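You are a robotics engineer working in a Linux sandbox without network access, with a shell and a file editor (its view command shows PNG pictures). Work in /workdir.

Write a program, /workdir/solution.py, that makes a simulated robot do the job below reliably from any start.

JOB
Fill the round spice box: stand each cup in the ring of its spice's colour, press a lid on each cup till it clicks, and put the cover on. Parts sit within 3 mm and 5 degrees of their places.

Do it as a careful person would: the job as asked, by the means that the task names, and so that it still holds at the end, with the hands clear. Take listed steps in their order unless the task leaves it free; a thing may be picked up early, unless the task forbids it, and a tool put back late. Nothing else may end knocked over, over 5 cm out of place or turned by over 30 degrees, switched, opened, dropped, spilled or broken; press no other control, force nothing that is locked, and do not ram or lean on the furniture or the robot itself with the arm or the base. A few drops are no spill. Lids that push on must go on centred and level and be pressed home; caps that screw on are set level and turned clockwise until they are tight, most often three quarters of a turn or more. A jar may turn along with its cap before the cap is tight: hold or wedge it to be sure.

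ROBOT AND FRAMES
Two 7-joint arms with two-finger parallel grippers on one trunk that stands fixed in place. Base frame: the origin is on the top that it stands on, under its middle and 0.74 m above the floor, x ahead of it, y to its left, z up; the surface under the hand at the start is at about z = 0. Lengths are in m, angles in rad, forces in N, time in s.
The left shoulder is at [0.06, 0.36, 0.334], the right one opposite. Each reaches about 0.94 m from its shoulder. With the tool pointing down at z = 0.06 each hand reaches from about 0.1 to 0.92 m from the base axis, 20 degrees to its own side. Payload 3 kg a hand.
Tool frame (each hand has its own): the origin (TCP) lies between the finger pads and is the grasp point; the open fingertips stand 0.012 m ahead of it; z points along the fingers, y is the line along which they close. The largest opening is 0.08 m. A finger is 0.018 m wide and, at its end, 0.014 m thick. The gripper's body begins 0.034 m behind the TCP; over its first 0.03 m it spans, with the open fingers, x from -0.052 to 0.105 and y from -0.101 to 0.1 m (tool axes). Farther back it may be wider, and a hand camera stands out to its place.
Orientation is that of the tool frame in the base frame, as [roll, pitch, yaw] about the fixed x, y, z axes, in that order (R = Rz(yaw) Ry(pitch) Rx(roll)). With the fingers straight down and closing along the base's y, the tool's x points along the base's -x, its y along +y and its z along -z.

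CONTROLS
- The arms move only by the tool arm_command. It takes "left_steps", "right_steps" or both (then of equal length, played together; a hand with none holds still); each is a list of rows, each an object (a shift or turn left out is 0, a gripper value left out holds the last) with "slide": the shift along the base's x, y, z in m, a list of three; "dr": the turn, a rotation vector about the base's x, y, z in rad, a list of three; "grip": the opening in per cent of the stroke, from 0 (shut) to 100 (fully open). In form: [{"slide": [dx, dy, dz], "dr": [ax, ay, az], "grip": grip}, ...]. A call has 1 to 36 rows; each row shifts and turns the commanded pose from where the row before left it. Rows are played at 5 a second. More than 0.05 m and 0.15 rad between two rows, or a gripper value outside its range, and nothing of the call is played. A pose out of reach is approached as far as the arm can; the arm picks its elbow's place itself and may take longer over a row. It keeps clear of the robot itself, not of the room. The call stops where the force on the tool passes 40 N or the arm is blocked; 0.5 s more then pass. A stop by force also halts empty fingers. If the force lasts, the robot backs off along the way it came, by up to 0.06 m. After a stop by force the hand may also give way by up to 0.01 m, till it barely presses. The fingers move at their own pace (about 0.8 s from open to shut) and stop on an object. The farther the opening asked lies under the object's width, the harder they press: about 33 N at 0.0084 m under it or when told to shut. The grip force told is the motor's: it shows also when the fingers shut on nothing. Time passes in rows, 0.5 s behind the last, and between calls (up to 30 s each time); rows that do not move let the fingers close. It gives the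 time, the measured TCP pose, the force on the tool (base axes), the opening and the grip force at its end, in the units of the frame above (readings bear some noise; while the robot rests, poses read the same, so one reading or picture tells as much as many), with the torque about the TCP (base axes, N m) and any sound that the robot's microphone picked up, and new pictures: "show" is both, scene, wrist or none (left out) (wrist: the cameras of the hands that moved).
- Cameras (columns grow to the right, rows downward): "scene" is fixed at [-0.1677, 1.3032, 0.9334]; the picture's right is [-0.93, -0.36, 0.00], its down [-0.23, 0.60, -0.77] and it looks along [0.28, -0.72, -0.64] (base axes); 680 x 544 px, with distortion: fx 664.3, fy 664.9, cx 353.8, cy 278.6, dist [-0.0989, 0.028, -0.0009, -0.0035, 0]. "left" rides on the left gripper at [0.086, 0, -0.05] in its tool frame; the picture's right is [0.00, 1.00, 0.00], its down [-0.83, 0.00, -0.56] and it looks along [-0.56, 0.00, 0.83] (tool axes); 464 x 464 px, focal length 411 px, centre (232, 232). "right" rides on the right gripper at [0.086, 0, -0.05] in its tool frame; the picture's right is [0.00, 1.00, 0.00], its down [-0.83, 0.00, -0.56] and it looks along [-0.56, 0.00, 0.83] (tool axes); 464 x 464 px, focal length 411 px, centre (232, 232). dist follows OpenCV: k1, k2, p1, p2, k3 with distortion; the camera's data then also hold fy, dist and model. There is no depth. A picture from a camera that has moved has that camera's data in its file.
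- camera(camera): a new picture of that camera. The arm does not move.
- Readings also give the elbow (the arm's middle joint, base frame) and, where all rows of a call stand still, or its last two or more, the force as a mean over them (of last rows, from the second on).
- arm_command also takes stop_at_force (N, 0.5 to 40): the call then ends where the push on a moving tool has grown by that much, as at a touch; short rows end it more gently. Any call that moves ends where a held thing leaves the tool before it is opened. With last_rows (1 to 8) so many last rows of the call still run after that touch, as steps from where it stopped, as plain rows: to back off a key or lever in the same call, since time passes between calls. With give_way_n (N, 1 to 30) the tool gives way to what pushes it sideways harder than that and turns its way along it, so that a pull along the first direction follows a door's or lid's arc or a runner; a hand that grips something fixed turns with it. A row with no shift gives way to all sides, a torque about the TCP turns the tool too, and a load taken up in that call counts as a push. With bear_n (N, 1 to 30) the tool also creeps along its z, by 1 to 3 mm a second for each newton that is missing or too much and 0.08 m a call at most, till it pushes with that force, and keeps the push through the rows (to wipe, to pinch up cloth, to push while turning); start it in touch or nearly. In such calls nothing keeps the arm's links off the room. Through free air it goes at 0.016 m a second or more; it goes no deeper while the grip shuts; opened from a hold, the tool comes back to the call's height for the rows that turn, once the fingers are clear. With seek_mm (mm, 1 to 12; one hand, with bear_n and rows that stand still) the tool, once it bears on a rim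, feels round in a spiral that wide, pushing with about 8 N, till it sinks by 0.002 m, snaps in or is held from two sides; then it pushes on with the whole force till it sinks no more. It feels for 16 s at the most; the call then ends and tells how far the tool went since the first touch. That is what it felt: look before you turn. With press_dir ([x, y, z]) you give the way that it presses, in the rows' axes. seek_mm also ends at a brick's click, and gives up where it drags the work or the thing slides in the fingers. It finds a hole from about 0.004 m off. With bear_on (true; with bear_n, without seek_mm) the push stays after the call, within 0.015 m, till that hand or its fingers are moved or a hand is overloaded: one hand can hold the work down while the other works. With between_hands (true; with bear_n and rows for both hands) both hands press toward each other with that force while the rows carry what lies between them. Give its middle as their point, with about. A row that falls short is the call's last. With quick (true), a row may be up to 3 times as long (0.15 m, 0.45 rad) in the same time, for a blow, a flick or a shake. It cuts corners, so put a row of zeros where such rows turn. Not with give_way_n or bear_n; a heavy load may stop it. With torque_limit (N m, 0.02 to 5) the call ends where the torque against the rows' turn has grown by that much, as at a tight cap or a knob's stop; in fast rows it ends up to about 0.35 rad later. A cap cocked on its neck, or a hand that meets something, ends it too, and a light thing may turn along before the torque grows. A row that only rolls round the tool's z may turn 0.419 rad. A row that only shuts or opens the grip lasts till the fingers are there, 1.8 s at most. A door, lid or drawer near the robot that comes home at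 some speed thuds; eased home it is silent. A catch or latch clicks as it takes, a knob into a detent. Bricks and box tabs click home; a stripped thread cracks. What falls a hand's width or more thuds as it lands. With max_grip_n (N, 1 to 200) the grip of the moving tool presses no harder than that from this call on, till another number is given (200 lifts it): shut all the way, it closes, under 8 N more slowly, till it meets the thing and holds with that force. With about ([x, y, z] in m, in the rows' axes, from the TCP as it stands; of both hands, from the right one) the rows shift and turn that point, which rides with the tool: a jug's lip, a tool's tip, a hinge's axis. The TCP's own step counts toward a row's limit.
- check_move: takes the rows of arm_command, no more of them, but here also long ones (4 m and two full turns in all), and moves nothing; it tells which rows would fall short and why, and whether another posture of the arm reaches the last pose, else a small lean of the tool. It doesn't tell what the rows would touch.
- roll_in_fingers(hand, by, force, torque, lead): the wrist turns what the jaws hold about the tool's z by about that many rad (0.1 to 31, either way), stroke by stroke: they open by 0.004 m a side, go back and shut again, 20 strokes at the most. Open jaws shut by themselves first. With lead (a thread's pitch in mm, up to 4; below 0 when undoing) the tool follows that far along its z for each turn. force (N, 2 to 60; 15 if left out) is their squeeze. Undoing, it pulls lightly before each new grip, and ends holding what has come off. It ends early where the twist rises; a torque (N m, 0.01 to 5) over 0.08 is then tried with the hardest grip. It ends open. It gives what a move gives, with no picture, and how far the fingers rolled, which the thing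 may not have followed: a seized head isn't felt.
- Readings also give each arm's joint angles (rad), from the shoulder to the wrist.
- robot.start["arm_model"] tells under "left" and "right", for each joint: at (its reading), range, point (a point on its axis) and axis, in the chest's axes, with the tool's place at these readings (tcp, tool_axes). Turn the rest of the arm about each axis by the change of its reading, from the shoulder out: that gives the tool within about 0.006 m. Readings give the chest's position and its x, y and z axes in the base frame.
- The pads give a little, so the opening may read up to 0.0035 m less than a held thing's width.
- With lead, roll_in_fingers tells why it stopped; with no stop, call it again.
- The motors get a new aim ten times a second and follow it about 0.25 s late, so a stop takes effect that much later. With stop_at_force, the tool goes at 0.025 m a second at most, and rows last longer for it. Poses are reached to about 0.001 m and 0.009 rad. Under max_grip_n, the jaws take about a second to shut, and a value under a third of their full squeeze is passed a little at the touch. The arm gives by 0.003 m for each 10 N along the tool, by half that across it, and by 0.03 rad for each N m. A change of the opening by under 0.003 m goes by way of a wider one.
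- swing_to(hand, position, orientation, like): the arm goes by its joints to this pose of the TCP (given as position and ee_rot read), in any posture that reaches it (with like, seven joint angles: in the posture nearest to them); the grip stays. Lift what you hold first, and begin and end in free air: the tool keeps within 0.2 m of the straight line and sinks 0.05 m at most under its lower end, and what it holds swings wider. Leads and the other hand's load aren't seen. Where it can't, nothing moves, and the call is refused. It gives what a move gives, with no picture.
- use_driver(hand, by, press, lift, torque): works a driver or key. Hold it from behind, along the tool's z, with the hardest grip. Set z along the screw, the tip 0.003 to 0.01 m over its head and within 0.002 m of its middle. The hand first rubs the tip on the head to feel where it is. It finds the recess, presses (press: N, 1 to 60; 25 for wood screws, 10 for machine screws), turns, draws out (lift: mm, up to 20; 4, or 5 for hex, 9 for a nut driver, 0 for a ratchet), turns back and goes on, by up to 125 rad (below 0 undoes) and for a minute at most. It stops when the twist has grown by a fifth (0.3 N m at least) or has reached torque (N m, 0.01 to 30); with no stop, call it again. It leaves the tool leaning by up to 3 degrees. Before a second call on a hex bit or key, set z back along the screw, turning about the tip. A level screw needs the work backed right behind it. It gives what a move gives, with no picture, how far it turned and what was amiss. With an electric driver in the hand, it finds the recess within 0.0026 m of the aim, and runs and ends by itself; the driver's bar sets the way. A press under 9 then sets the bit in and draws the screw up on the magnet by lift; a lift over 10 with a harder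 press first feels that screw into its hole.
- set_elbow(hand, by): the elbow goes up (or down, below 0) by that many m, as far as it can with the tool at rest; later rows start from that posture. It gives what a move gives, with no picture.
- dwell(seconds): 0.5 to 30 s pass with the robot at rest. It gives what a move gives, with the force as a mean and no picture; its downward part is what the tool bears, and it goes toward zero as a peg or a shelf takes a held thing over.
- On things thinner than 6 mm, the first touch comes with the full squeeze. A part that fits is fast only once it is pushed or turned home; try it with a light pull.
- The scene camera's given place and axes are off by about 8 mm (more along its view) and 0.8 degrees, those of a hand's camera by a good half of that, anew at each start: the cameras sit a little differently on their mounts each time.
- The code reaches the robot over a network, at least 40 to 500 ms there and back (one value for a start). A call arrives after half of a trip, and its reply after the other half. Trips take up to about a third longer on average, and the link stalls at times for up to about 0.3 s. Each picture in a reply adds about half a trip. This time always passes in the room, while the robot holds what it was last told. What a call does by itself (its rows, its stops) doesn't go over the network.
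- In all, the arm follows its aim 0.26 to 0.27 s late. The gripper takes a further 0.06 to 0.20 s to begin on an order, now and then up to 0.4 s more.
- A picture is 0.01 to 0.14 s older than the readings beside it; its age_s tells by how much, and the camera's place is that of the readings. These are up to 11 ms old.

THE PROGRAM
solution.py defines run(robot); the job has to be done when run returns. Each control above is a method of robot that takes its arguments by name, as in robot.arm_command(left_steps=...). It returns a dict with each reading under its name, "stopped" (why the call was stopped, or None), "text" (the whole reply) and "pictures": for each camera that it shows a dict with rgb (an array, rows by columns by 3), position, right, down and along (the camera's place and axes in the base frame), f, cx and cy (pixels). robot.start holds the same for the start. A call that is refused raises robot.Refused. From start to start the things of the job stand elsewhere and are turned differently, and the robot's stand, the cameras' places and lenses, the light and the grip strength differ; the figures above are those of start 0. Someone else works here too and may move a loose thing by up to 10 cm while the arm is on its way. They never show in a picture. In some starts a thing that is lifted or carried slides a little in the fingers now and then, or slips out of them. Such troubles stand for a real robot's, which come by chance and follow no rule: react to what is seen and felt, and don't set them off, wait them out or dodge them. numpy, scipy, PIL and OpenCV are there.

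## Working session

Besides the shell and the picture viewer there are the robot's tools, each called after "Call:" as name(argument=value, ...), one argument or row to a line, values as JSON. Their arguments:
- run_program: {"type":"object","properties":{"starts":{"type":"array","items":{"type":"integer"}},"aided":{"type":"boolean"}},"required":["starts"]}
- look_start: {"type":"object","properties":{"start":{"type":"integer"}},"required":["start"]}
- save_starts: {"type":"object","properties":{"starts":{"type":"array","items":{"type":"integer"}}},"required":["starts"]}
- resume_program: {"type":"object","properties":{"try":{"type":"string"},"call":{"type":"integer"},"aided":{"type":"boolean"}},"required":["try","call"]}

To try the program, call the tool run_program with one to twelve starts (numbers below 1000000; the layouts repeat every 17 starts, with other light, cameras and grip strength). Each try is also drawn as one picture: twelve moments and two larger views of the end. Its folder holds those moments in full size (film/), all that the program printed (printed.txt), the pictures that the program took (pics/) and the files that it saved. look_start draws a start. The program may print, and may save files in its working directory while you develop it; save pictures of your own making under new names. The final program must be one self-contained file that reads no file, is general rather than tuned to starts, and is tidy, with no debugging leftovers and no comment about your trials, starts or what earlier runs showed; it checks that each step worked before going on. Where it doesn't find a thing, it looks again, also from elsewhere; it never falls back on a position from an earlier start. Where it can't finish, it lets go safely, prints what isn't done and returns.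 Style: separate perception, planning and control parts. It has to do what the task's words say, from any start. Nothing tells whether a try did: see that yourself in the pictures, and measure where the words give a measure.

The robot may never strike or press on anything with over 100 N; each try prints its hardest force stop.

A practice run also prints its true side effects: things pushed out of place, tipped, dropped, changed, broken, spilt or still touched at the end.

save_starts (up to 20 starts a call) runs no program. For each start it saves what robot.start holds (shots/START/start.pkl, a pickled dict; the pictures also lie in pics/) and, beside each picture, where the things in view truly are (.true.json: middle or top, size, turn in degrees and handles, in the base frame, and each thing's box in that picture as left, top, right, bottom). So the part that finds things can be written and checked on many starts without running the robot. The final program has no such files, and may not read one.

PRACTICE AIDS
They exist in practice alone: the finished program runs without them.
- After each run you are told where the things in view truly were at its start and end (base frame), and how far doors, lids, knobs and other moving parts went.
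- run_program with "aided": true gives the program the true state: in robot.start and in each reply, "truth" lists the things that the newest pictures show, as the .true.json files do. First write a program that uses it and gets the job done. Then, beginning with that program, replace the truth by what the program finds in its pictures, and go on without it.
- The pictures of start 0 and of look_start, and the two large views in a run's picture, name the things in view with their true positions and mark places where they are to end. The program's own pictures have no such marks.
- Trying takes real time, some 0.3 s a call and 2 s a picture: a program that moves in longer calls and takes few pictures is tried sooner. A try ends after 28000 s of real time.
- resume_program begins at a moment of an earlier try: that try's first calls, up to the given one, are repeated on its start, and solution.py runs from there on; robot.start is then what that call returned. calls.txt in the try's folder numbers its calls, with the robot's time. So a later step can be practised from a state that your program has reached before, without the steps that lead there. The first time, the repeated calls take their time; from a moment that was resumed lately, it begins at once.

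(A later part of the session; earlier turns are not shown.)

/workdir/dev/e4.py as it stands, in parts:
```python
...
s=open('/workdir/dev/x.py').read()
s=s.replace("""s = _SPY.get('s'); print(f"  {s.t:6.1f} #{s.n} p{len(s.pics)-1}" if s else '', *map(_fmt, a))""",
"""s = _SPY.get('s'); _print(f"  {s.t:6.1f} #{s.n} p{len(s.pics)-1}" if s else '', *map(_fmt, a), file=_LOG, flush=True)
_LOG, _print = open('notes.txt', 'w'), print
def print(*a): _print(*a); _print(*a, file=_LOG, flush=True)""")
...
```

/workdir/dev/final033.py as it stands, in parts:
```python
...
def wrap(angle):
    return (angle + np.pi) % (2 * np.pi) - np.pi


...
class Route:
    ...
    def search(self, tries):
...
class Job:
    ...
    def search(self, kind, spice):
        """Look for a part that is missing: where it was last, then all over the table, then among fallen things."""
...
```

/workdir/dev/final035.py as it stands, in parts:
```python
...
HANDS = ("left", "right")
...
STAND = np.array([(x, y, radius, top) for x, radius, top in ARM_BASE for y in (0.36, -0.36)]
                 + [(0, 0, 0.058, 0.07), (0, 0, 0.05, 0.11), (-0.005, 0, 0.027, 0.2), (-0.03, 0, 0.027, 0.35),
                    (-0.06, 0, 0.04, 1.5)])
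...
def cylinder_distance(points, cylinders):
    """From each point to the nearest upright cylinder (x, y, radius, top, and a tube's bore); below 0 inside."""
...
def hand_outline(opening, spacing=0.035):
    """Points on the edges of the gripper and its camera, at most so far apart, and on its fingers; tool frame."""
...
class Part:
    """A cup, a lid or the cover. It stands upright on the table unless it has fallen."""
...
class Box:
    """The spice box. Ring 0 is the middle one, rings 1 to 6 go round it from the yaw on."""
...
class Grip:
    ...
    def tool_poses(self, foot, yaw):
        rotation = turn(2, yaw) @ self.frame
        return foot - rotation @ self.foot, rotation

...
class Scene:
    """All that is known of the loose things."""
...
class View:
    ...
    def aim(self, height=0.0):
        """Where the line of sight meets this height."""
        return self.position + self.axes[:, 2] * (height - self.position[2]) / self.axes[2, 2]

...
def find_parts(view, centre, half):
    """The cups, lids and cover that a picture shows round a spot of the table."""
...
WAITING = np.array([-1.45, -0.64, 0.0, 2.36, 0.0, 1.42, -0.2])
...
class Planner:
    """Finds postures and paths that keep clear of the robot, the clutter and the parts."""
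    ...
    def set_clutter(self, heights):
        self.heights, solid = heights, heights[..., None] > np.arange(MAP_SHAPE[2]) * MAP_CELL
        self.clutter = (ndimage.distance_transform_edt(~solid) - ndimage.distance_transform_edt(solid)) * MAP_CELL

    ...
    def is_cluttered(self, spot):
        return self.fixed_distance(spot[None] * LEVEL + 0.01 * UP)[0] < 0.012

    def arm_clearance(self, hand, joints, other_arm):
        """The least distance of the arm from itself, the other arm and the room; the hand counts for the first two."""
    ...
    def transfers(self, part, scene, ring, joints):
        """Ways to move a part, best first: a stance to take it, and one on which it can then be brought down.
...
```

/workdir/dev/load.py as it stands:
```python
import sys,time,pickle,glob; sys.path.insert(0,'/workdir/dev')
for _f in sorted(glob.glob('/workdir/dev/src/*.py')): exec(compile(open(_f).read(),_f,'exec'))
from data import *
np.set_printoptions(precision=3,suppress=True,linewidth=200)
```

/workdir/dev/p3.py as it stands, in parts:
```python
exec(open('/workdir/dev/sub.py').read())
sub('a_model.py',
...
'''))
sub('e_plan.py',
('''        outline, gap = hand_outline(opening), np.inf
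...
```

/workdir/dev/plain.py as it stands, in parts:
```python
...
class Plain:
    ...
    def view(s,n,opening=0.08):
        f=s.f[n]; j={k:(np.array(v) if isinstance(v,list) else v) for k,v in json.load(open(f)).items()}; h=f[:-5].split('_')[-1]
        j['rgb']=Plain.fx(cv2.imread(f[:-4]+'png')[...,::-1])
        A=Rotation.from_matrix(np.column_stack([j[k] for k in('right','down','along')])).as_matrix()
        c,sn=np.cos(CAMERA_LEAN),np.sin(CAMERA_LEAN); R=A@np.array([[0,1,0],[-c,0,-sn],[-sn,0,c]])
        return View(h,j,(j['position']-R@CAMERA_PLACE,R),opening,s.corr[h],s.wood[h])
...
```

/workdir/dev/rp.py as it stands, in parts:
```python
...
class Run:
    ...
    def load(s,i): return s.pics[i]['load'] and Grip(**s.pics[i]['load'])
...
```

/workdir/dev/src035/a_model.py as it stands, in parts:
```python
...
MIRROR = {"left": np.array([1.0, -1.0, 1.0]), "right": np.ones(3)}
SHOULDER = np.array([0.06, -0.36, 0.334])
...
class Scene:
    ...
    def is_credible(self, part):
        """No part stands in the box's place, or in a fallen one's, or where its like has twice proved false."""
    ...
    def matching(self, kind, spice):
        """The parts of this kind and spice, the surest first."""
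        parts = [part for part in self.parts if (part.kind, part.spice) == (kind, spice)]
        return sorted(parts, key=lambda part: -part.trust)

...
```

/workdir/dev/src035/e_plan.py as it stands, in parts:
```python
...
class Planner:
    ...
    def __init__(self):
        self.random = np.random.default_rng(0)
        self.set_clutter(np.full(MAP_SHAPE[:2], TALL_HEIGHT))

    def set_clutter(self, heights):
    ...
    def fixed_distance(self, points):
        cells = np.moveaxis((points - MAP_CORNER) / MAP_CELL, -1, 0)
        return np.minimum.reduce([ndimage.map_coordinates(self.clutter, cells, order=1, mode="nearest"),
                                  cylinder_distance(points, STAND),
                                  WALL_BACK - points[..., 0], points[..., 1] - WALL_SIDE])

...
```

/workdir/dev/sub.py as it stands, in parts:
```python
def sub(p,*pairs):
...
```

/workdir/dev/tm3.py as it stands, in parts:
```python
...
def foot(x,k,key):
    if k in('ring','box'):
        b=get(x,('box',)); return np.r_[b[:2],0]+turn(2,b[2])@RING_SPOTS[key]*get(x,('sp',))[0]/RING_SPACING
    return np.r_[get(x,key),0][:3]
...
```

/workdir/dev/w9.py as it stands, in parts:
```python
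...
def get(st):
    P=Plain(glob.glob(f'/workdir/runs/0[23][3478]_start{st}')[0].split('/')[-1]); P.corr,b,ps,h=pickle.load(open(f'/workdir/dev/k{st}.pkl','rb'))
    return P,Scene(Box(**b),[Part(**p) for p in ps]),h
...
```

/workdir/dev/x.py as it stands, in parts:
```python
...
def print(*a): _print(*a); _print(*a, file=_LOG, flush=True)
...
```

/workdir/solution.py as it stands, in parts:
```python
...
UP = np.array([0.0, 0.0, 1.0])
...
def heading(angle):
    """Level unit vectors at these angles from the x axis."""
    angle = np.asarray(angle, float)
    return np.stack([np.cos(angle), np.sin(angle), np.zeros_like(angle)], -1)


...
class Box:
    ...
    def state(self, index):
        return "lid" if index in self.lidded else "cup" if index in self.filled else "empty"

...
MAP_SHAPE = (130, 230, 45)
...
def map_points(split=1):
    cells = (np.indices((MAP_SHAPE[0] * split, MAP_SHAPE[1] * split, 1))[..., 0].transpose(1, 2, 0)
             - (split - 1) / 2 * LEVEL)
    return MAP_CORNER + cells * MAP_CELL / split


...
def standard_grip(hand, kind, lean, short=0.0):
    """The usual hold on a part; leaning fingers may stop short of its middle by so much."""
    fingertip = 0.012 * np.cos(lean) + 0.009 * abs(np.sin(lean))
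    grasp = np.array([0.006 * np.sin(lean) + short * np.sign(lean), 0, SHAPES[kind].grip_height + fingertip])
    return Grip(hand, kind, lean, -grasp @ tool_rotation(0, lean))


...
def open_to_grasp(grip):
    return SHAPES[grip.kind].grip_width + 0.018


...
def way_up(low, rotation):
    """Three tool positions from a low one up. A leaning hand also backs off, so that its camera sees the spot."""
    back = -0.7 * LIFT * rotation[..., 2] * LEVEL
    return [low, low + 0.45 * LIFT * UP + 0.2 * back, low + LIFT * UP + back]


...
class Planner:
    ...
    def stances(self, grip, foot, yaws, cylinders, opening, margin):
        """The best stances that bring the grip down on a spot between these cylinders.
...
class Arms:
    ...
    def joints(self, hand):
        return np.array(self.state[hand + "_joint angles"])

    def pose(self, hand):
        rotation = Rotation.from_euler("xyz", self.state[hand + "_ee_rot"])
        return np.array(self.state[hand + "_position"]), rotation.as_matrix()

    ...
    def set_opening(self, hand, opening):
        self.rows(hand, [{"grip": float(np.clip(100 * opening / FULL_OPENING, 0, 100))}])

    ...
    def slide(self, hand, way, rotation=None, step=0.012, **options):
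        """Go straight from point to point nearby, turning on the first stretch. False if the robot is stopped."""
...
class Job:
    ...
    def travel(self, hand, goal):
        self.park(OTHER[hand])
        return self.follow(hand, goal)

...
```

```bash
cd /workdir; grep -n -A4 "^STAND\|^ARM_BASE" dev/src033/a_model.py; cat dev/rp.py | head -30; grep -rn "check_move" dev/*.py | head -5; ls dev/k1*.pkl | wc -l; python3 -c "print([ (s,s%17) for s in (262,273,263,308,304,223)], [(s,s%17) for s in range(119,136)])"
```

```text
60:STAND = np.array([(0.06, 0.36, 0.105, 0.16), (0.06, -0.36, 0.105, 0.16), (0, 0, 0.058, 0.07),
61-                  (0, 0, 0.05, 0.11), (-0.005, 0, 0.027, 0.2), (-0.03, 0, 0.027, 0.35),
62-                  (-0.06, 0, 0.04, 1.5)])
63-
64-
exec(open('/workdir/dev/load.py').read())
def note(*a): pass
class Run:
    def __init__(s,d):
        d=(glob.glob(f'/workdir/runs/{d}')+glob.glob(f'/workdir/runs/{d}*'))[0]; D=pickle.load(open(d+'/spy.pkl','rb')); s.pics,s.log=D['pics'],D['log']
    def rgb(s,i): return cv2.imdecode(s.pics[i]['pic']['rgb'],1)
    def view(s,i,corr=None):
        p=s.pics[i]; return View(p['hand'],dict(p['pic'],rgb=s.rgb(i)),p['tool'],p['opening'],p['corr'] if corr is None else corr)
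    def scene(s,i):
        p=s.pics[i]; import copy; return Scene(p['box'] and Box(**copy.deepcopy(p['box'])),[Part(**q) for q in p['parts']])
    def load(s,i): return s.pics[i]['load'] and Grip(**s.pics[i]['load'])
    def truth(s,i,name=''): return [t for t in s.pics[i]['truth'] or [] if name in t['name']]
    def im(s,i,k=1): return cv2.resize(s.rgb(i)[...,::-1],None,fx=k,fy=k,interpolation=cv2.INTER_CUBIC)
def draw(im,v,kind,foot,axis=UP,col=(0,0,255),cyl=()):
    k=im.shape[0]/464; pts,_=outline_of(kind,foot,axis,v.position); pts=foot+pts; pts=pts[in_plain_sight(pts,v.position,cyl)]
    for u in v.project(pts):
        if abs(u).max()<2000: cv2.circle(im,tuple(np.round((u+.5)*k-.5).astype(int).tolist()),1 if k>1.5 else 0,col,-1)
    return im
def sheet(ims,cols,f='/workdir/dev/a.png'):
    ims=list(ims); ims+=[np.zeros_like(ims[0])]*(-len(ims)%cols); cv2.imwrite(f,np.vstack([np.hstack(ims[i:i+cols]) for i in range(0,len(ims),cols)]))
def show(R,a,b,name='xx'):
    for i in range(a-1,b):
        n,k,r=R.log[i]
        if n in('camera','dwell'): print(i+1,n); continue
        h='left' if 'left_steps' in k or k.get('hand')=='left' else 'right'
        st=k.get(h+'_steps')
        print(i+1,n[:5],h,r.get('time_s'),len(st) if st else '', st and np.round(np.sum([s.get('slide',[0,0,0]) for s in st],0),4), r.get(h+'_position'),r.get(h+'_ee_rot'),r.get(h+'_wrist_force'),r.get(h+'_opening'),r.get(h+'_joint angles'),(r.get('stopped') or '')[:70],r.get('heard') or '',[(t['centre'],t['tilt']) for t in r.get('truth') or [] if name in t['name'] and np.linalg.norm(np.array(t['centre'])-r[h+'_position'])<0.16][:8])
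48
[(262, 7), (273, 1), (263, 8), (308, 2), (304, 15), (223, 2)] [(119, 0), (120, 1), (121, 2), (122, 3), (123, 4), (124, 5), (125, 6), (126, 7), (127, 8), (128, 9), (129, 10), (130, 11), (131, 12), (132, 13), (133, 14), (134, 15), (135, 16)]
```

```bash
cd /workdir; cat > dev/w17.py <<'E'
__name__='x'; exec(open('/workdir/dev/w9.py').read())
for st,kind,xy in ((121,'lid',(0.074,-0.224)),(121,'lid',(0.148,0.264)),(126,'cup',(0.116,0.238)),(120,'cup',(0.121,-0.244)),(120,'cup',(0.235,-0.377)),(134,'lid',(0.042,0.237)),(134,'cup',(0.255,-0.372))):
    _,b,ps,h=pickle.load(open(f'/workdir/dev/k{st}.pkl','rb')); pl=Planner(); pl.set_clutter(h); box=Box(**b)
    parts=[p for p in (Part(**p) for p in ps) if p.trust>0.75 and not pl.is_cluttered(p.foot)]
    p=min(parts,key=lambda p:np.linalg.norm(p.foot[:2]-xy)); sc=Scene(box,[o for o in parts if o is p or kind=='cup' or o.kind=='cover'])
    for n,(t,put) in zip(range(2),pl.transfers(p,sc,1,{h:WAITING for h in HANDS})):
        low,rot=t.grip.tool_poses(t.foot,t.yaw); pts=low+hand_outline(t.opening,0.011)@rot.T; d=cylinder_distance(pts,STAND)
        print(st,kind,p.foot,t.grip.hand,'lean',t.grip.lean,'yaw',round(t.yaw,2),'gap',d.min().round(4),pts[d.argmin()],'arm',pl.arm_clearance(t.grip.hand,t.low[None],WAITING))
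E
python3 dev/w17.py
```

```text
121 lid [ 0.075 -0.225  0.   ] left lean -0.15 yaw 3.93 gap 0.0047 [ 0.057 -0.269  0.065] arm [0.024]
121 lid [ 0.075 -0.225  0.   ] left lean -0.15 yaw 4.19 gap 0.0047 [ 0.069 -0.272  0.065] arm [0.02]
121 lid [0.146 0.267 0.   ] right lean -0.3 yaw 2.36 gap 0.017 [0.114 0.285 0.072] arm [0.038]
121 lid [0.146 0.267 0.   ] right lean -0.3 yaw 2.36 gap 0.017 [0.114 0.285 0.072] arm [0.038]
126 cup [0.114 0.24  0.   ] right lean -0.15 yaw 2.09 gap 0.0104 [0.092 0.278 0.087] arm [0.023]
126 cup [0.114 0.24  0.   ] right lean -0.15 yaw 2.09 gap 0.0104 [0.092 0.278 0.087] arm [0.023]
120 cup [ 0.12  -0.247  0.   ] left lean -0.15 yaw 4.19 gap 0.0076 [ 0.09  -0.28   0.087] arm [0.02]
120 cup [ 0.12  -0.247  0.   ] left lean -0.15 yaw 4.19 gap 0.0076 [ 0.09  -0.28   0.087] arm [0.02]
120 cup [ 0.235 -0.376  0.   ] left lean -0.3 yaw 4.19 gap 0.0189 [ 0.144 -0.333  0.077] arm [0.03]
120 cup [ 0.235 -0.376  0.   ] left lean -0.3 yaw 4.19 gap 0.0189 [ 0.144 -0.333  0.077] arm [0.03]
134 lid [0.041 0.237 0.   ] right lean -0.45 yaw 1.83 gap 0.0068 [0.07  0.256 0.01 ] arm [0.017]
134 lid [0.041 0.237 0.   ] right lean -0.3 yaw 1.7 gap 0.0019 [0.054 0.275 0.072] arm [0.016]
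134 cup [ 0.251 -0.369  0.   ] left lean -0.3 yaw 4.45 gap 0.0234 [ 0.152 -0.351  0.077] arm [0.032]
134 cup [ 0.251 -0.369  0.   ] left lean 0.3 yaw 1.31 gap 0.0234 [ 0.152 -0.351  0.077] arm [0.032]
```

```bash
cd /workdir; cat > dev/probe1.py <<'E'
import glob,re
src=''.join(open(f).read() for f in sorted(glob.glob('/workdir/dev/src/*.py')))
src=''.join(l for l in src.splitlines(True) if not re.match(r'\s*note\(',l))
src+='''

def run(robot):
    import time
    np.set_printoptions(precision=4,suppress=True)
    J=Job(robot); A=J.arms; h=np.zeros(MAP_SHAPE[:2]); h[map_points()[...,0]>0.55]=0.28; h[(map_points()[...,1]<-0.5)&(map_points()[...,0]>0.15)]=0.15; J.planner.set_clutter(h)
    for hand in HANDS:
        p=A.pose(hand)[0]; A.slide(hand,[np.r_[p[:2],0.42]],step=0.04)
    for hand,kind,foot,lean,yaw in (('left','lid',(0.074,-0.224,0),-0.15,3.93),('right','lid',(0.148,0.264,0),-0.3,2.36)):
        g=standard_grip(hand,kind,lean); s=J.planner.stances(g,np.array(foot),np.array([yaw]),[],open_to_grasp(g),0.03)[0]
        print(J.travel(hand,s.high)); A.set_opening(hand,s.opening)
        low,rot=g.tool_poses(s.foot,s.yaw); here=A.pose(hand)[0]; way=way_up(low,rot)
        rows=[{"slide":((way[1]-here)/4).tolist()}]*4+[{"slide":((low-way[1])/8).tolist()}]*8
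        t=time.time(); r=robot.check_move(**{hand+'_steps':rows}); print(time.time()-t,{k:v for k,v in r.items()})
        A.rows(hand,rows,stop_at_force=5,show='scene'); print(A.state['text']); print('miss',A.pose(hand)[0]-low)
        A.slide(hand,way[1:])
'''
open('/workdir/solution.py','w').write(src)
E
python3 dev/probe1.py
```

```text
(no output)
```

Call:
run_program(
  starts=[223],
  aided=true,
)

```text
start 223: the program ran to its end; ended at 35 s after 19 calls; force stops 0; side effects: none; picture: runs/044_start223/film.png
truly, at the start (base frame, m): round spice box middle [0.367, -0.062, 0.018], turned -86.0 degrees; salt cup middle [0.377, -0.319, 0.02], turned 112.0 degrees; chilli cup middle [0.253, -0.227, 0.02], turned -108.0 degrees; cardamom cup middle [0.46, -0.225, 0.02], turned 55.0 degrees; pepper cup middle [0.163, -0.163, 0.02], turned 45.0 degrees; coriander cup middle [0.281, -0.343, 0.02], turned 4.0 degrees; cinnamon cup middle [0.474, -0.432, 0.02], turned 141.0 degrees; box cover middle [0.41, 0.195, 0.028], turned 84.0 degrees; cup lid middle [0.355, -0.229, 0.006], turned 24.0 degrees; cup lid middle [0.074, -0.224, 0.006], turned 38.0 degrees; cup lid middle [0.202, 0.061, 0.006], turned 115.0 degrees; cup lid middle [0.198, -0.022, 0.006], turned -145.0 degrees; cup lid middle [0.471, 0.355, 0.006], turned 178.0 degrees; cup lid middle [0.051, 0.148, 0.006], turned 49.0 degrees; cup lid middle [0.148, 0.264, 0.006], turned 161.0 degrees; leaflet middle [0.651, -0.034, 0.133], turned -91.0 degrees
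truly, at the end (base frame, m): round spice box middle [0.367, -0.062, 0.018], turned -86.0 degrees; salt cup middle [0.377, -0.319, 0.02], turned 112.0 degrees; turmeric cup middle [0.304, -0.473, 0.02], turned -118.0 degrees; cardamom cup middle [0.46, -0.225, 0.02], turned 55.0 degrees; cinnamon cup middle [0.474, -0.432, 0.02], turned 141.0 degrees; box cover middle [0.41, 0.195, 0.028], turned 84.0 degrees; cup lid middle [0.074, -0.224, 0.006], turned 38.0 degrees; cup lid middle [0.198, -0.022, 0.006], turned -145.0 degrees; cup lid middle [0.471, 0.355, 0.006], turned 178.0 degrees; cup lid middle [0.051, 0.148, 0.006], turned 49.0 degrees; cup lid middle [0.148, 0.264, 0.006], turned 161.0 degrees; curry powder box middle [0.035, 0.52, 0.01], turned -86.0 degrees
[0.0, 0.04]}, {'name': 'pepper cup', 'centre': [0.163, -0.163, 0.02], 'size': [0.048, 0.048, 0.04], 'yaw': 45.0, 'tilt': 0, 'foot_top_z': [0.0, 0.04]}, {'name': 'coriander cup', 'centre': [0.281, -0.343, 0.02], 'size': [0.048, 0.048, 0.04], 'yaw': 4.0, 'tilt': 0, 'foot_top_z': [0.0, 0.04]}, {'name': 'cinnamon cup', 'centre': [0.474, -0.432, 0.02], 'size': [0.048, 0.048, 0.04], 'yaw': 141.0, 'tilt': 0, 'foot_top_z': [0.0, 0.04]}, {'name': 'box cover', 'centre': [0.41, 0.195, 0.028], 'size': [0.217, 0.217, 0.055], 'yaw': 84.0, 'tilt': 0, 'foot_top_z': [0.0, 0.055]}, {'name': 'cup lid', 'centre': [0.355, -0.229, 0.006], 'size': [0.05, 0.05, 0.012], 'yaw': 24.0, 'tilt': 0, 'foot_top_z': [0.0, 0.012]}, {'name': 'cup lid', 'centre': [0.074, -0.224, 0.006], 'size': [0.05, 0.05, 0.012], 'yaw': 38.0, 'tilt': 0, 'foot_top_z': [0.0, 0.012]}, {'name': 'cup lid', 'centre': [0.202, 0.061, 0.006], 'size': [0.05, 0.05, 0.012], 'yaw': 115.0, 'tilt': 0, 'foot_top_z': [0.0, 0.012]}, {'name': 'cup lid', 'centre': [0.198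, -0.022, 0.006], 'size': [0.05, 0.05, 0.012], 'yaw': -145.0, 'tilt': 0, 'foot_top_z': [0.0, 0.012]}, {'name': 'cup lid', 'centre': [0.471, 0.355, 0.006], 'size': [0.05, 0.05, 0.012], 'yaw': 178.0, 'tilt': 0, 'foot_top_z': [0.0, 0.012]}, {'name': 'cup lid', 'centre': [0.051, 0.148, 0.006], 'size': [0.05, 0.05, 0.012], 'yaw': 49.0, 'tilt': 0, 'foot_top_z': [0.0, 0.012]}, {'name': 'cup lid', 'centre': [0.148, 0.264, 0.006], 'size': [0.05, 0.05, 0.012], 'yaw': 161.0, 'tilt': 0, 'foot_top_z': [0.0, 0.012]}], 'pictures': {}}
time_s: 33.7
left_position: [0.1032, 0.7159, 0.4596]
left_ee_rot: [3.136, 0.016, -1.892]
left_wrist_force: [0.0, -0.4, -0.5]
left_wrist_torque: [-0.02, 0.01, 0.01]
left_opening: 0.0677
left_finger_force: 0.1
left_joint angles: [-1.401, -0.648, -0.035, 2.354, -0.024, 1.417, -0.176]
left_elbow: [0.0352, 0.2379, 0.6369]
right_position: [0.156, 0.2562, 0.0685]
right_ee_rot: [-3.14, 0.299, -0.782]
right_wrist_force: [0.0, 0.4, 0.3]
right_wrist_torque: [-0.01, 0.0, -0.02]
right_opening: 0.068
right_finger_force: 0.1
right_joint angles: [1.011, 0.628, 0.379, 2.044, 0.108, 0.356, -1.152]
right_elbow: [0.1643, -0.1323, 0.5444]
right hand out of reach, approached as far as the arm can: row 3 (row 3: the arm would meet the robot's body; short by 0.009 m and 0.0 rad)
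right joints allow a turn about the tool's z of: [0.0, 0.0]
chest position: [0.0001, 0.0, 0.3339]
chest axes: [[1.0, 0.0, 0.0], [0.0, 1.0, 0.0], [0.0, 0.0, 1.0]]
miss [ 0.0067 -0.0066  0.0522]
```

```bash
cd /workdir; sed "s/'truth': \[.*\]}\]//" runs/044_start223/printed.txt | cut -c1-900
```

```text
False
0.733607292175293 {'stopped': None, 'text': "left hand would fall short: row 4, 5, 6, 7, 8, 9, 10, 11, 12 (row 4: the arm would meet the robot's body; short by 0.097 m and 0.0 rad; no clear posture reaches the last pose from here)", 'left hand would fall short': "row 4, 5, 6, 7, 8, 9, 10, 11, 12 (row 4: the arm would meet the robot's body; short by 0.097 m and 0.0 rad; no clear posture reaches the last pose from here)", , 'pictures': {}}
time_s: 6.9
left_position: [0.5299, -0.0026, 0.4195]
left_ee_rot: [-3.141, 0.0, -3.142]
left_wrist_force: [-1.1, 0.5, 0.6]
left_mean force: [0.15, -0.09, -0.21]
left_wrist_torque: [0.0, -0.02, 0.01]
left_opening: 0.0677
left_finger_force: 0.1
left_joint angles: [0.581, 0.098, 0.08, 1.719, -0.009, 1.323, 0.663]
left_elbow: [0.1498, 0.2913, 0.638]
right_position: [0.1033, -0.7156, 0.4596]
right_ee_rot: [-3.135, 0.016, 1.894]
right_wrist_force: [0.3, -1.0, -0.1]
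right_mean force: [-0.32, -0.17, -0.02]
right_wrist_torque: [0.02, -0.02, 0.0]
right_opening: 0.0799
right_finger_force: 0.1
right_joint angles: [-1.401, -0.649, -0.035, 2.356, -0.024, 1.417, -0.178]
right_elbow: [0.0346, -0.2377, 0.6344]
left joints allow a turn about the tool's z of: [4.189, -1.396]
chest position: [0.0001, 0.0, 0.3339]
chest axes: [[1.0, 0.0, 0.0], [0.0, 1.0, 0.0], [0.0, 0.0, 1.0]]
miss [0.4553 0.2208 0.4041]
True
0.3648264408111572 {'stopped': None, 'text': "right hand would fall short: row 3, 4, 6, 7, 8, 9, 11, 12 (row 3: the arm would meet the robot's body; short by 0.011 m and 0.0 rad; no clear posture reaches the last pose from here; it does with the tool turned by [0.0, 0.262, 0.052] rad about the base axes)", 'right hand would fall short': "row 3, 4, 6, 7, 8, 9, 11, 12 (row 3: the arm would meet the robot's body; short by 0.011 m and 0.0 rad; no clear posture reaches the last pose from here; it does with the tool turned by [0.0, 0.262, 0.052] rad about the base axes)", , 'pictures': {}}
time_s: 33.7
left_position: [0.1032, 0.7159, 0.4596]
left_ee_rot: [3.136, 0.016, -1.892]
left_wrist_force: [0.0, -0.4, -0.5]
left_wrist_torque: [-0.02, 0.01, 0.01]
left_opening: 0.0677
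left_finger_force: 0.1
left_joint angles: [-1.401, -0.648, -0.035, 2.354, -0.024, 1.417, -0.176]
left_elbow: [0.0352, 0.2379, 0.6369]
right_position: [0.156, 0.2562, 0.0685]
right_ee_rot: [-3.14, 0.299, -0.782]
right_wrist_force: [0.0, 0.4, 0.3]
right_wrist_torque: [-0.01, 0.0, -0.02]
right_opening: 0.068
right_finger_force: 0.1
right_joint angles: [1.011, 0.628, 0.379, 2.044, 0.108, 0.356, -1.152]
right_elbow: [0.1643, -0.1323, 0.5444]
right hand out of reach, approached as far as the arm can: row 3 (row 3: the arm would meet the robot's body; short by 0.009 m and 0.0 rad)
right joints allow a turn about the tool's z of: [0.0, 0.0]
chest position: [0.0001, 0.0, 0.3339]
chest axes: [[1.0, 0.0, 0.0], [0.0, 1.0, 0.0], [0.0, 0.0, 1.0]]
miss [ 0.0067 -0.0066  0.0522]
```

```bash
cd /workdir; cat > dev/probe2.py <<'E'
import glob,re
src=''.join(open(f).read() for f in sorted(glob.glob('/workdir/dev/src/*.py')))
src=''.join(l for l in src.splitlines(True) if not re.match(r'\s*note\(',l))
src+='''

def run(robot):
    import time,pickle,re
    global STAND
    STAND=np.vstack([STAND,[(0.06, 0.36, 0.105, 0.16), (0.06, -0.36, 0.105, 0.16)]])
    J=Job(robot); A=J.arms; h=np.zeros(MAP_SHAPE[:2]); h[map_points()[...,0]>0.62]=0.28; h[(map_points()[...,1]<-0.5)&(map_points()[...,0]>0.15)]=0.15; J.planner.set_clutter(h)
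    for hand in HANDS:
        p=A.pose(hand)[0]; A.slide(hand,[np.r_[p[:2],0.42]],step=0.04)
    rng=np.random.default_rng(0); out=[]; B=np.array([0.06,0.36,0])
    for hand,bearing,flip in (('right',-1.4,0),('right',-1.4,1),('right',-0.8,0),('right',-0.8,1),('right',-0.1,0),('right',-0.1,1),('left',-1.2,0),('left',-1.2,1),('left',0,0),('left',0,1),('left',1.0,0),('left',1.0,1)):
        yaw=bearing+np.pi*flip; ok=False
        for lean0,r0 in ((0,0.22),(0,0.27),(0.2,0.25),(-0.2,0.25)):
            g=standard_grip(hand,'cup',lean0); S=J.planner.stances(g,B+r0*heading(bearing)+0.02*UP,yaw+np.linspace(-.3,.3,5),[],0.068,0.1)
            ok=any(J.travel(hand,s.high) for s in S[:2])
            if ok: break
        print(hand,bearing,flip,ok)
        if not ok: continue
        A.set_opening(hand,0.0675); here,axes=A.pose(hand)
        for _ in range(30 if hand=='right' else 16):
            lean=rng.uniform(-0.1,0.8)*(1 if flip else -0.7)*(1 if hand=='right' else 0.4); kind=rng.choice(['cup','lid']); g=standard_grip(hand,kind,lean); b=bearing+rng.uniform(-.3,.3); y=yaw+rng.uniform(-.6,.6)
            r=0.225 if hand=='right' else 0.29; st=0.003 if hand=='right' else 0.0045
            low,rot=g.tool_poses(B+r*heading(b),y); step=-st*heading(b)
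            rows=[{"slide":(low-here).tolist(),"dr":Rotation.from_matrix(rot@axes.T).as_rotvec().tolist()}]+[{"slide":step.tolist()}]*35
            t=robot.check_move(**{hand+'_steps':rows})['text']
            out.append(dict(hand=hand,low=low,rot=rot,step=step,lean=lean,yaw=y,b=b,kind=kind,r=r,text=t,joints=A.joints(hand)))
        pickle.dump(out,open('probe.pkl','wb'))
'''
open('/workdir/solution.py','w').write(src)
E
python3 dev/probe2.py
```

```text
(no output)
```

Call:
run_program(
  starts=[221],
  aided=true,
)

```text
start 221: the program ran to its end; ended at 119 s after 244 calls; force stops 0; side effects: none; picture: runs/045_start221/film.png
truly, at the start (base frame, m): round spice box middle [0.335, 0.34, 0.018], turned -90.0 degrees; salt cup middle [0.402, -0.059, 0.02], turned -122.0 degrees; turmeric cup middle [0.238, 0.15, 0.02], turned -154.0 degrees; chilli cup middle [0.33, 0.177, 0.02], turned -74.0 degrees; coriander cup middle [0.319, -0.027, 0.02], turned 123.0 degrees; cinnamon cup middle [0.432, 0.102, 0.02], turned 0.0 degrees; box cover middle [0.4, 0.626, 0.028], turned 95.0 degrees; cup lid middle [0.3, 0.07, 0.006], turned 165.0 degrees; cup lid middle [0.507, 0.371, 0.006], turned -169.0 degrees; cup lid middle [0.229, 0.524, 0.006], turned 75.0 degrees; cup lid middle [0.097, 0.703, 0.006], turned 14.0 degrees; cup lid middle [0.153, 0.452, 0.006], turned 169.0 degrees; cup lid middle [0.213, 0.687, 0.006], turned -34.0 degrees; leaflet middle [0.656, 0.356, 0.133], turned -91.0 degrees; narrow sleeve middle [0.41, -0.18, 0.036], turned 90.0 degrees
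truly, at the end (base frame, m): round spice box middle [0.335, 0.34, 0.018], turned -90.0 degrees; turmeric cup middle [0.238, 0.15, 0.02], turned -154.0 degrees; chilli cup middle [0.33, 0.177, 0.02], turned -74.0 degrees; cinnamon cup middle [0.432, 0.102, 0.02], turned 0.0 degrees; box cover middle [0.4, 0.626, 0.028], turned 95.0 degrees; cup lid middle [0.3, 0.07, 0.006], turned 165.0 degrees; cup lid middle [0.507, 0.371, 0.006], turned -169.0 degrees; cup lid middle [0.229, 0.524, 0.006], turned 75.0 degrees; cup lid middle [0.097, 0.703, 0.006], turned 14.0 degrees; cup lid middle [0.153, 0.452, 0.006], turned 169.0 degrees; cup lid middle [0.213, 0.687, 0.006], turned -34.0 degrees; milk toffee box middle [0.125, 0.915, 0.009], turned -96.0 degrees; clove box middle [0.215, 0.925, 0.009], turned -81.0 degrees
right -1.4 0 True
right -1.4 1 True
right -0.8 0 True
right -0.8 1 True
right -0.1 0 True
right -0.1 1 True
left -1.2 0 True
left -1.2 1 False
left 0 0 False
left 0 1 False
left 1.0 0 True
left 1.0 1 False
```

```bash
cd /workdir; cp dev/final033.py solution.py; cat > dev/w18.py <<'E'
exec(open('/workdir/dev/rp.py').read())
import re,collections
D=pickle.load(open('/workdir/runs/045_start221/probe.pkl','rb')); C=collections.Counter(); B=[]
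for d in D:
    m=re.search(r'\(row (\d+): ([^;]*);',d['text']); k=int(m[1]) if m else 0; C[(d['hand'],m[2] if m else d['text'][:40],k>1)]+=1
    if m and 'body' in m[2] and k>1: B.append(dict(d,p=d['low']+(k-1.5)*d['step']))
if __name__=='__main__':
  print(C)
  for d in B:
    o=hand_outline(0.0675,0.011); pts=d['p']+o@d['rot'].T; g=cylinder_distance(pts,STAND); g2=cylinder_distance(pts,[(0.06,0.36,0.105,0.16)]); body=o[:,2]<-0.03
    print(d['hand'][0],d['kind'],'b %.1f rel %.1f lean %.2f'%(d['b'],wrap(d['yaw']-d['b']),d['lean']),d['p'],'fine body %.3f fing %.3f old %.3f %.3f'%(g[body].min(),g[~body].min(),g2[body].min(),g2[~body].min()),o[body][g[body].argmin()])
E
python3 dev/w18.py | awk 'NR==1 || NR%2==0'
```

```text
Counter({('right', 'the arm would meet the other arm', False): 68, ('right', "the arm would meet the robot's body", True): 61, ('right', "the arm would meet the robot's body", False): 31, ('left', "the arm would meet the robot's body", True): 29, ('right', 'the arm would meet the other arm', True): 20, ('left', "the arm would meet the robot's body", False): 3})
r lid b -1.2 rel -0.8 lean 0.07 [0.121 0.208 0.015] fine body 0.003 fing 0.025 old -0.007 0.018 [ 0.022 -0.1   -0.044]
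r cup b -1.3 rel 0.1 lean -0.01 [0.114 0.156 0.036] fine body 0.023 fing 0.084 old -0.005 0.098 [ 0.111 -0.005 -0.071]
r cup b -1.2 rel 0.3 lean -0.13 [0.144 0.163 0.037] fine body 0.017 fing 0.100 old -0.008 0.088 [ 0.111  0.015 -0.071]
r cup b -1.3 rel -0.6 lean -0.07 [0.106 0.176 0.037] fine body 0.026 fing 0.060 old -0.006 0.050 [ 0.111 -0.015 -0.071]
r lid b -1.6 rel -0.4 lean -0.21 [0.062 0.147 0.016] fine body 0.014 fing 0.078 old -0.007 0.081 [ 0.111 -0.015 -0.071]
r lid b -1.3 rel -0.5 lean -0.30 [0.118 0.158 0.016] fine body 0.021 fing 0.075 old -0.005 0.071 [ 0.111 -0.015 -0.071]
r lid b -1.3 rel 0.4 lean -0.00 [0.121 0.167 0.014] fine body 0.015 fing 0.089 old -0.008 0.075 [ 0.111  0.015 -0.071]
r lid b -1.1 rel 2.3 lean 0.39 [0.144 0.181 0.017] fine body 0.008 fing 0.051 old -0.018 0.041 [-0.025  0.1   -0.099]
r cup b -1.4 rel -2.8 lean 0.43 [0.1   0.164 0.039] fine body 0.037 fing 0.084 old 0.014 0.066 [-0.052 -0.018 -0.08 ]
r lid b -1.2 rel 2.3 lean 0.27 [0.138 0.187 0.016] fine body 0.009 fing 0.044 old -0.016 0.035 [-0.025  0.1   -0.09 ]
r lid b -1.1 rel 2.4 lean 0.15 [0.132 0.207 0.015] fine body 0.005 fing 0.029 old -0.016 0.021 [-0.022  0.1   -0.044]
r lid b -1.6 rel -2.5 lean 0.18 [0.056 0.17  0.016] fine body 0.033 fing 0.054 old 0.004 0.044 [-0.052 -0.018 -0.042]
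r lid b -1.2 rel 3.0 lean 0.26 [0.133 0.196 0.016] fine body 0.028 fing 0.066 old 0.003 0.058 [-0.052  0.018 -0.071]
r cup b -1.1 rel 2.9 lean -0.02 [0.129 0.221 0.036] fine body 0.024 fing 0.046 old -0.004 0.037 [-0.052  0.018 -0.042]
r lid b -1.6 rel -2.7 lean 0.19 [0.057 0.189 0.016] fine body 0.015 fing 0.052 old -0.001 0.040 [-0.052 -0.018 -0.061]
r lid b -1.4 rel -2.8 lean -0.03 [0.086 0.208 0.015] fine body 0.014 fing 0.047 old -0.004 0.034 [-0.052 -0.018 -0.042]
r cup b -0.9 rel 0.5 lean 0.01 [0.186 0.213 0.036] fine body 0.023 fing 0.084 old -0.006 0.059 [ 0.108  0.015 -0.063]
r lid b -0.9 rel 0.4 lean -0.35 [0.194 0.187 0.017] fine body 0.013 fing 0.107 old -0.007 0.084 [ 0.111  0.015 -0.071]
r lid b -1.0 rel 0.7 lean -0.24 [0.16  0.206 0.016] fine body 0.016 fing 0.053 old -0.015 0.032 [ 0.111  0.015 -0.071]
r lid b -0.9 rel 0.5 lean -0.43 [0.188 0.195 0.017] fine body 0.006 fing 0.091 old -0.008 0.068 [ 0.111  0.015 -0.071]
r lid b -0.5 rel 0.3 lean -0.20 [0.251 0.252 0.016] fine body 0.022 fing 0.119 old -0.006 0.093 [ 0.111  0.015 -0.071]
r cup b -1.0 rel 0.7 lean -0.20 [0.154 0.202 0.038] fine body 0.022 fing 0.060 old -0.011 0.033 [ 0.105  0.015 -0.055]
r lid b -1.0 rel -2.9 lean 0.20 [0.157 0.215 0.016] fine body 0.030 fing 0.074 old 0.001 0.053 [-0.052 -0.018 -0.061]
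r lid b -0.7 rel -3.0 lean -0.09 [0.177 0.267 0.015] fine body 0.024 fing 0.058 old -0.005 0.033 [-0.052 -0.009 -0.042]
r lid b -0.8 rel 2.7 lean -0.03 [0.173 0.254 0.015] fine body 0.024 fing 0.043 old -0.004 0.028 [-0.052  0.018 -0.042]
r cup b -0.9 rel -2.4 lean -0.10 [0.158 0.236 0.037] fine body 0.033 fing 0.041 old -0.002 0.017 [-0.021 -0.1   -0.034]
r cup b 0.0 rel -0.1 lean -0.05 [0.274 0.361 0.036] fine body 0.031 fing 0.128 old -0.006 0.100 [ 0.111 -0.015 -0.071]
r cup b 0.1 rel -0.0 lean -0.05 [0.271 0.375 0.036] fine body 0.028 fing 0.126 old -0.009 0.097 [ 0.111 -0.005 -0.071]
r cup b -0.1 rel -0.0 lean -0.16 [0.279 0.348 0.037] fine body 0.030 fing 0.134 old -0.006 0.105 [ 0.111 -0.005 -0.071]
r lid b -0.0 rel 0.0 lean -0.17 [0.279 0.354 0.016] fine body 0.026 fing 0.130 old -0.007 0.103 [ 0.111  0.005 -0.071]
r cup b -0.4 rel 0.2 lean -0.02 [0.255 0.279 0.036] fine body 0.030 fing 0.119 old -0.006 0.092 [ 0.111  0.015 -0.071]
l cup b -1.0 rel -0.6 lean -0.09 [0.157 0.193 0.037] fine body 0.034 fing 0.066 old -0.001 0.050 [ 0.111 -0.015 -0.071]
l lid b -1.0 rel -0.5 lean -0.19 [0.16  0.196 0.016] fine body 0.021 fing 0.062 old -0.010 0.051 [ 0.111 -0.015 -0.071]
l lid b -1.5 rel -0.3 lean -0.20 [0.085 0.147 0.016] fine body 0.014 fing 0.085 old -0.008 0.085 [ 0.111 -0.015 -0.071]
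l cup b -1.2 rel -0.4 lean -0.17 [0.134 0.163 0.037] fine body 0.028 fing 0.086 old -0.004 0.076 [ 0.111 -0.015 -0.071]
l cup b -0.9 rel -0.3 lean -0.08 [0.187 0.192 0.037] fine body 0.027 fing 0.100 old -0.006 0.084 [ 0.111 -0.015 -0.071]
l cup b -1.4 rel 0.3 lean -0.14 [0.103 0.149 0.037] fine body 0.014 fing 0.071 old -0.008 0.091 [ 0.111  0.015 -0.071]
l cup b 1.2 rel -0.2 lean -0.16 [0.134 0.571 0.037] fine body 0.024 fing 0.119 old -0.002 0.101 [ 0.111 -0.015 -0.071]
l lid b 0.9 rel 0.4 lean -0.19 [0.203 0.526 0.016] fine body 0.035 fing 0.097 old 0.005 0.083 [ 0.111  0.015 -0.071]
l cup b 1.1 rel -0.3 lean -0.18 [0.157 0.567 0.037] fine body 0.029 fing 0.124 old 0.002 0.103 [ 0.111 -0.015 -0.071]
l lid b 1.1 rel 0.4 lean -0.02 [0.157 0.532 0.014] fine body 0.019 fing 0.079 old -0.014 0.070 [ 0.111  0.015 -0.071]
l lid b 1.2 rel 0.3 lean -0.21 [0.129 0.563 0.016] fine body 0.013 fing 0.092 old -0.011 0.087 [ 0.111  0.015 -0.071]
l lid b 0.9 rel -0.3 lean -0.13 [0.18  0.522 0.015] fine body 0.008 fing 0.097 old -0.018 0.074 [ 0.108 -0.015 -0.063]
l lid b 1.2 rel -0.2 lean -0.10 [0.14  0.55  0.015] fine body 0.010 fing 0.102 old -0.016 0.085 [ 0.108 -0.015 -0.063]
l cup b 0.9 rel -0.3 lean -0.08 [0.175 0.52  0.037] fine body 0.009 fing 0.095 old -0.019 0.071 [ 0.111 -0.015 -0.071]
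```

```bash
cd /workdir; cat > dev/w19.py <<'E'
__name__='x'; exec(open('/workdir/dev/w18.py').read())
o=hand_outline(0.0675,0.011); PT=np.array([d['p']+o@d['rot'].T for d in B])
def gap(v): return np.linalg.norm(PT-[v[0],0.36,v[1]],axis=2).min(1)-v[2]
f=least_squares(gap,[0.06,0.1,0.1],loss='soft_l1',f_scale=0.003); print(f.x,np.percentile(f.fun,[0,5,25,50,75,95,100]))
k=np.linalg.norm(PT-[f.x[0],0.36,f.x[1]],axis=2).argmin(1)
for i in np.argsort(f.fun)[[0,1,2,3,-8,-7,-6,-5,-4,-3,-2,-1]]: print(round(f.fun[i],4),o[k[i]],PT[i,k[i]],round(B[i]['lean'],2))
print('other arm')
for d in D:
    m=re.search(r'\(row (\d+): ([^;]*);',d['text']); k=int(m[1])
    if 'other' in m[2] and k>1:
        p=d['low']+(k-1.5)*d['step']; pts=p+o@d['rot'].T; print(d['kind'],'b %.1f rel %.1f lean %.2f'%(d['b'],wrap(d['yaw']-d['b']),d['lean']),p,k,(np.linalg.norm(pts-[f.x[0],0.36,f.x[1]],axis=1).min()-f.x[2]).round(3),cylinder_distance(pts,[(0.06,0.36,0.105,0.16)]).min().round(3))
E
python3 dev/w19.py; cat dev/w12.py | head -30
```

```text
[0.062 0.076 0.099] [-0.015 -0.011 -0.003 -0.     0.004  0.019  0.026]
-0.0149 [ 0.111 -0.015 -0.071] [0.054 0.444 0.077] -0.08
-0.0128 [ 0.111 -0.015 -0.071] [0.091 0.441 0.072] -0.13
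-0.0113 [ 0.111 -0.015 -0.071] [0.088 0.444 0.076] -0.09
-0.0112 [ 0.111 -0.015 -0.071] [0.084 0.445 0.074] -0.1
0.0129 [-0.052 -0.018 -0.071] [0.039 0.252 0.095] 0.23
0.0131 [-0.025 -0.1   -0.09 ] [0.112 0.262 0.1  ] 0.18
0.0166 [-0.025 -0.1   -0.065] [0.127 0.266 0.097] 0.18
0.0201 [-0.052 -0.018 -0.08 ] [0.073 0.242 0.09 ] 0.43
0.0221 [-0.052  0.018 -0.08 ] [0.108 0.248 0.073] 0.37
0.0223 [ 0.111  0.015 -0.071] [0.159 0.432 0.09 ] -0.16
0.0241 [-0.052 -0.018 -0.08 ] [0.056 0.238 0.092] 0.4
0.0265 [-0.052 -0.009 -0.08 ] [0.091 0.238 0.069] 0.42
other arm
cup b -1.3 rel 2.5 lean 0.56 [0.11  0.163 0.039] 8 -0.001 -0.014
cup b -1.5 rel 3.0 lean 0.41 [0.065 0.166 0.039] 11 0.015 0.008
cup b -1.2 rel 2.5 lean 0.40 [0.137 0.171 0.039] 8 0.014 -0.001
cup b -1.1 rel -3.1 lean 0.29 [0.145 0.188 0.038] 12 0.021 0.014
cup b -0.7 rel 2.9 lean 0.06 [0.199 0.244 0.037] 16 0.023 0.017
cup b -0.9 rel -2.8 lean 0.02 [0.156 0.235 0.036] 24 0.001 -0.004
lid b -0.7 rel -3.1 lean 0.26 [0.213 0.244 0.016] 12 0.02 0.017
lid b -0.5 rel 2.4 lean 0.26 [0.226 0.262 0.016] 12 0.0 -0.009
cup b -1.0 rel -2.8 lean 0.14 [0.15  0.221 0.037] 21 0.004 -0.004
cup b -0.4 rel 0.6 lean -0.05 [0.238 0.293 0.036] 13 0.003 -0.004
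cup b -0.3 rel 0.8 lean 0.06 [0.22  0.312 0.037] 21 0.002 -0.005
lid b -0.0 rel -0.4 lean -0.25 [0.267 0.359 0.016] 7 -0.007 -0.013
cup b -0.1 rel -2.7 lean 0.15 [0.264 0.348 0.037] 8 0.042 0.035
cup b -0.2 rel -2.6 lean 0.11 [0.25  0.313 0.037] 11 0.033 0.024
lid b 0.0 rel 3.1 lean 0.14 [0.247 0.361 0.015] 14 0.023 0.019
lid b -0.4 rel -2.8 lean 0.01 [0.208 0.305 0.014] 24 0.0 -0.003
cup b -0.4 rel -3.0 lean 0.05 [0.233 0.289 0.036] 14 0.03 0.025
lid b -0.4 rel -2.6 lean 0.14 [0.221 0.292 0.015] 18 0.011 0.004
lid b 0.0 rel 2.4 lean 0.00 [0.214 0.36  0.014] 25 -0.007 -0.012
lid b -0.2 rel 2.8 lean 0.06 [0.23  0.331 0.015] 19 0.012 0.008
__name__='x'; exec(open('/workdir/dev/w9.py').read())
P,sc,h=get(124); pl=Planner(); h[:,:]=np.where(h>0.2,h,0); pl.set_clutter(h)
sc.box=replace(sc.box,centre=np.array([0.335,0.3,0]),filled=frozenset(range(7)))
for kind in ('lid','cup'):
  for ang in (0,35,65,90,115,-35,-65,-90,-115):
    base=np.interp(abs(ang),(0,35,65,90,115),(0.072,0.074,0.086,0.096,0.096)); r=[]
    for gap in (0.005,0.015):
        p=Part(kind,np.array([0.06,0.36,0])+(base+gap+0.025)*heading(np.radians(ang)),trust=9); sc.parts=[p]; t=time.time()
        s=replace(sc,box=replace(sc.box,filled=sc.box.filled-({1} if kind=='cup' else set())))
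        x=next(pl.transfers(p,s,1,{h:WAITING for h in HANDS}),None)
        r.append(x and (x[0].grip.hand[0],x[0].grip.lean,round(float(x[0].cost),1),x[1].on_box,round(time.time()-t)))
        if x: break
    print(kind,ang,r,flush=True)
```

```bash
cd /workdir; cat > /tmp/e.py <<'E'
exec(open('/workdir/dev/sub.py').read())
sub('e_plan.py',
('''        self.random = np.random.default_rng(0)
        self.set_clutter''','''        self.random = np.random.default_rng(0)
        self.keep_out = KEEP_OUT[0]
        self.set_clutter'''),
('''        return np.minimum.reduce([ndimage.map_coordinates(self.clutter, cells, order=1, mode="nearest"),
                                  cylinder_distance(points, STAND),''','''        barred = [(*(SHOULDER * MIRROR[hand])[:2], self.keep_out, KEEP_OUT_HEIGHT) for hand in HANDS]
        return np.minimum.reduce([ndimage.map_coordinates(self.clutter, cells, order=1, mode="nearest"),
                                  cylinder_distance(points, [*STAND, *barred]),'''))
sub('a_model.py',('''                    (-0.06, 0, 0.04, 1.5)])
''','''                    (-0.06, 0, 0.04, 1.5)])
# The robot holds its hands off the axes of the arm bases, by the first radius at most and the second at least.
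KEEP_OUT, KEEP_OUT_HEIGHT = (0.105, 0.09), 0.16
'''))
E
python3 /tmp/e.py; cat > dev/w20.py <<'E'
__name__='x'; exec(open('/workdir/dev/w9.py').read())
for st in (137,140):
    P,sc,h=get(st); pl=Planner(); pl.set_clutter(h); s2=Scene(replace(sc.box,filled=frozenset(range(7)),lidded=frozenset(range(6))),[])
    F=[p for n in P.n[-14:] for p in find_parts(P.view(n),P.view(n).aim(),0.33) if p.kind=='lid' and s2.is_credible(p) and abs(abs(p.foot[1])-.36)<.2 and p.foot[0]<0.22]
    p=max(F,key=lambda p:p.trust); s2.parts=[p]+sc.matching('cover','')[:1]; print(st,p.foot,np.hypot(p.foot[0]-.06,abs(p.foot[1])-.36),sc.box.centre)
    for r in (0.105,0.1,0.095,0.09,0.085):
        pl.keep_out=r; print(r,[(t.grip.hand,t.grip.lean,round(float(t.yaw),2)) for _,(t,put) in zip(range(3),pl.transfers(p,s2,6,{h:WAITING for h in HANDS}))],flush=True)
E
timeout 200 python3 dev/w20.py
```

```text
Traceback (most recent call last):
  File "/workdir/dev/w20.py", line 5, in <module>
    p=max(F,key=lambda p:p.trust); s2.parts=[p]+sc.matching('cover','')[:1]; print(st,p.foot,np.hypot(p.foot[0]-.06,abs(p.foot[1])-.36),sc.box.centre)
ValueError: max() iterable argument is empty
```

```bash
cd /workdir; sed -i 's/P.n\[-14:\]/P.n[-45:]/' dev/w20.py; timeout 250 python3 dev/w20.py
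```

```text
137 [ 0.206 -0.212  0.   ] 0.2077085162935942 [0.334 0.009 0.   ]
0.105 [('left', 0.0, 4.45), ('left', 0.0, 4.45), ('left', 0.0, 3.93)]
0.1 [('left', 0.0, 4.45), ('left', 0.0, 4.45), ('left', 0.0, 3.93)]
0.095 [('left', 0.0, 4.45), ('left', 0.0, 4.45), ('left', 0.0, 3.8)]
0.09 [('left', 0.0, 4.45), ('left', 0.0, 4.45), ('left', 0.0, 4.06)]
0.085 [('left', 0.0, 4.19), ('left', 0.0, 4.58), ('left', 0.0, 4.58)]
140 [0.145 0.281 0.   ] 0.11583235109883881 [0.422 0.237 0.   ]
0.105 []
0.1 []
0.095 [('right', -0.55, 2.36), ('right', -0.55, 2.36), ('right', -0.55, 2.36)]
0.09 [('right', -0.55, 2.36), ('right', -0.55, 2.36), ('right', -0.55, 2.36)]
0.085 [('right', -0.45, 2.36), ('right', -0.45, 2.36), ('right', -0.45, 2.36)]
```

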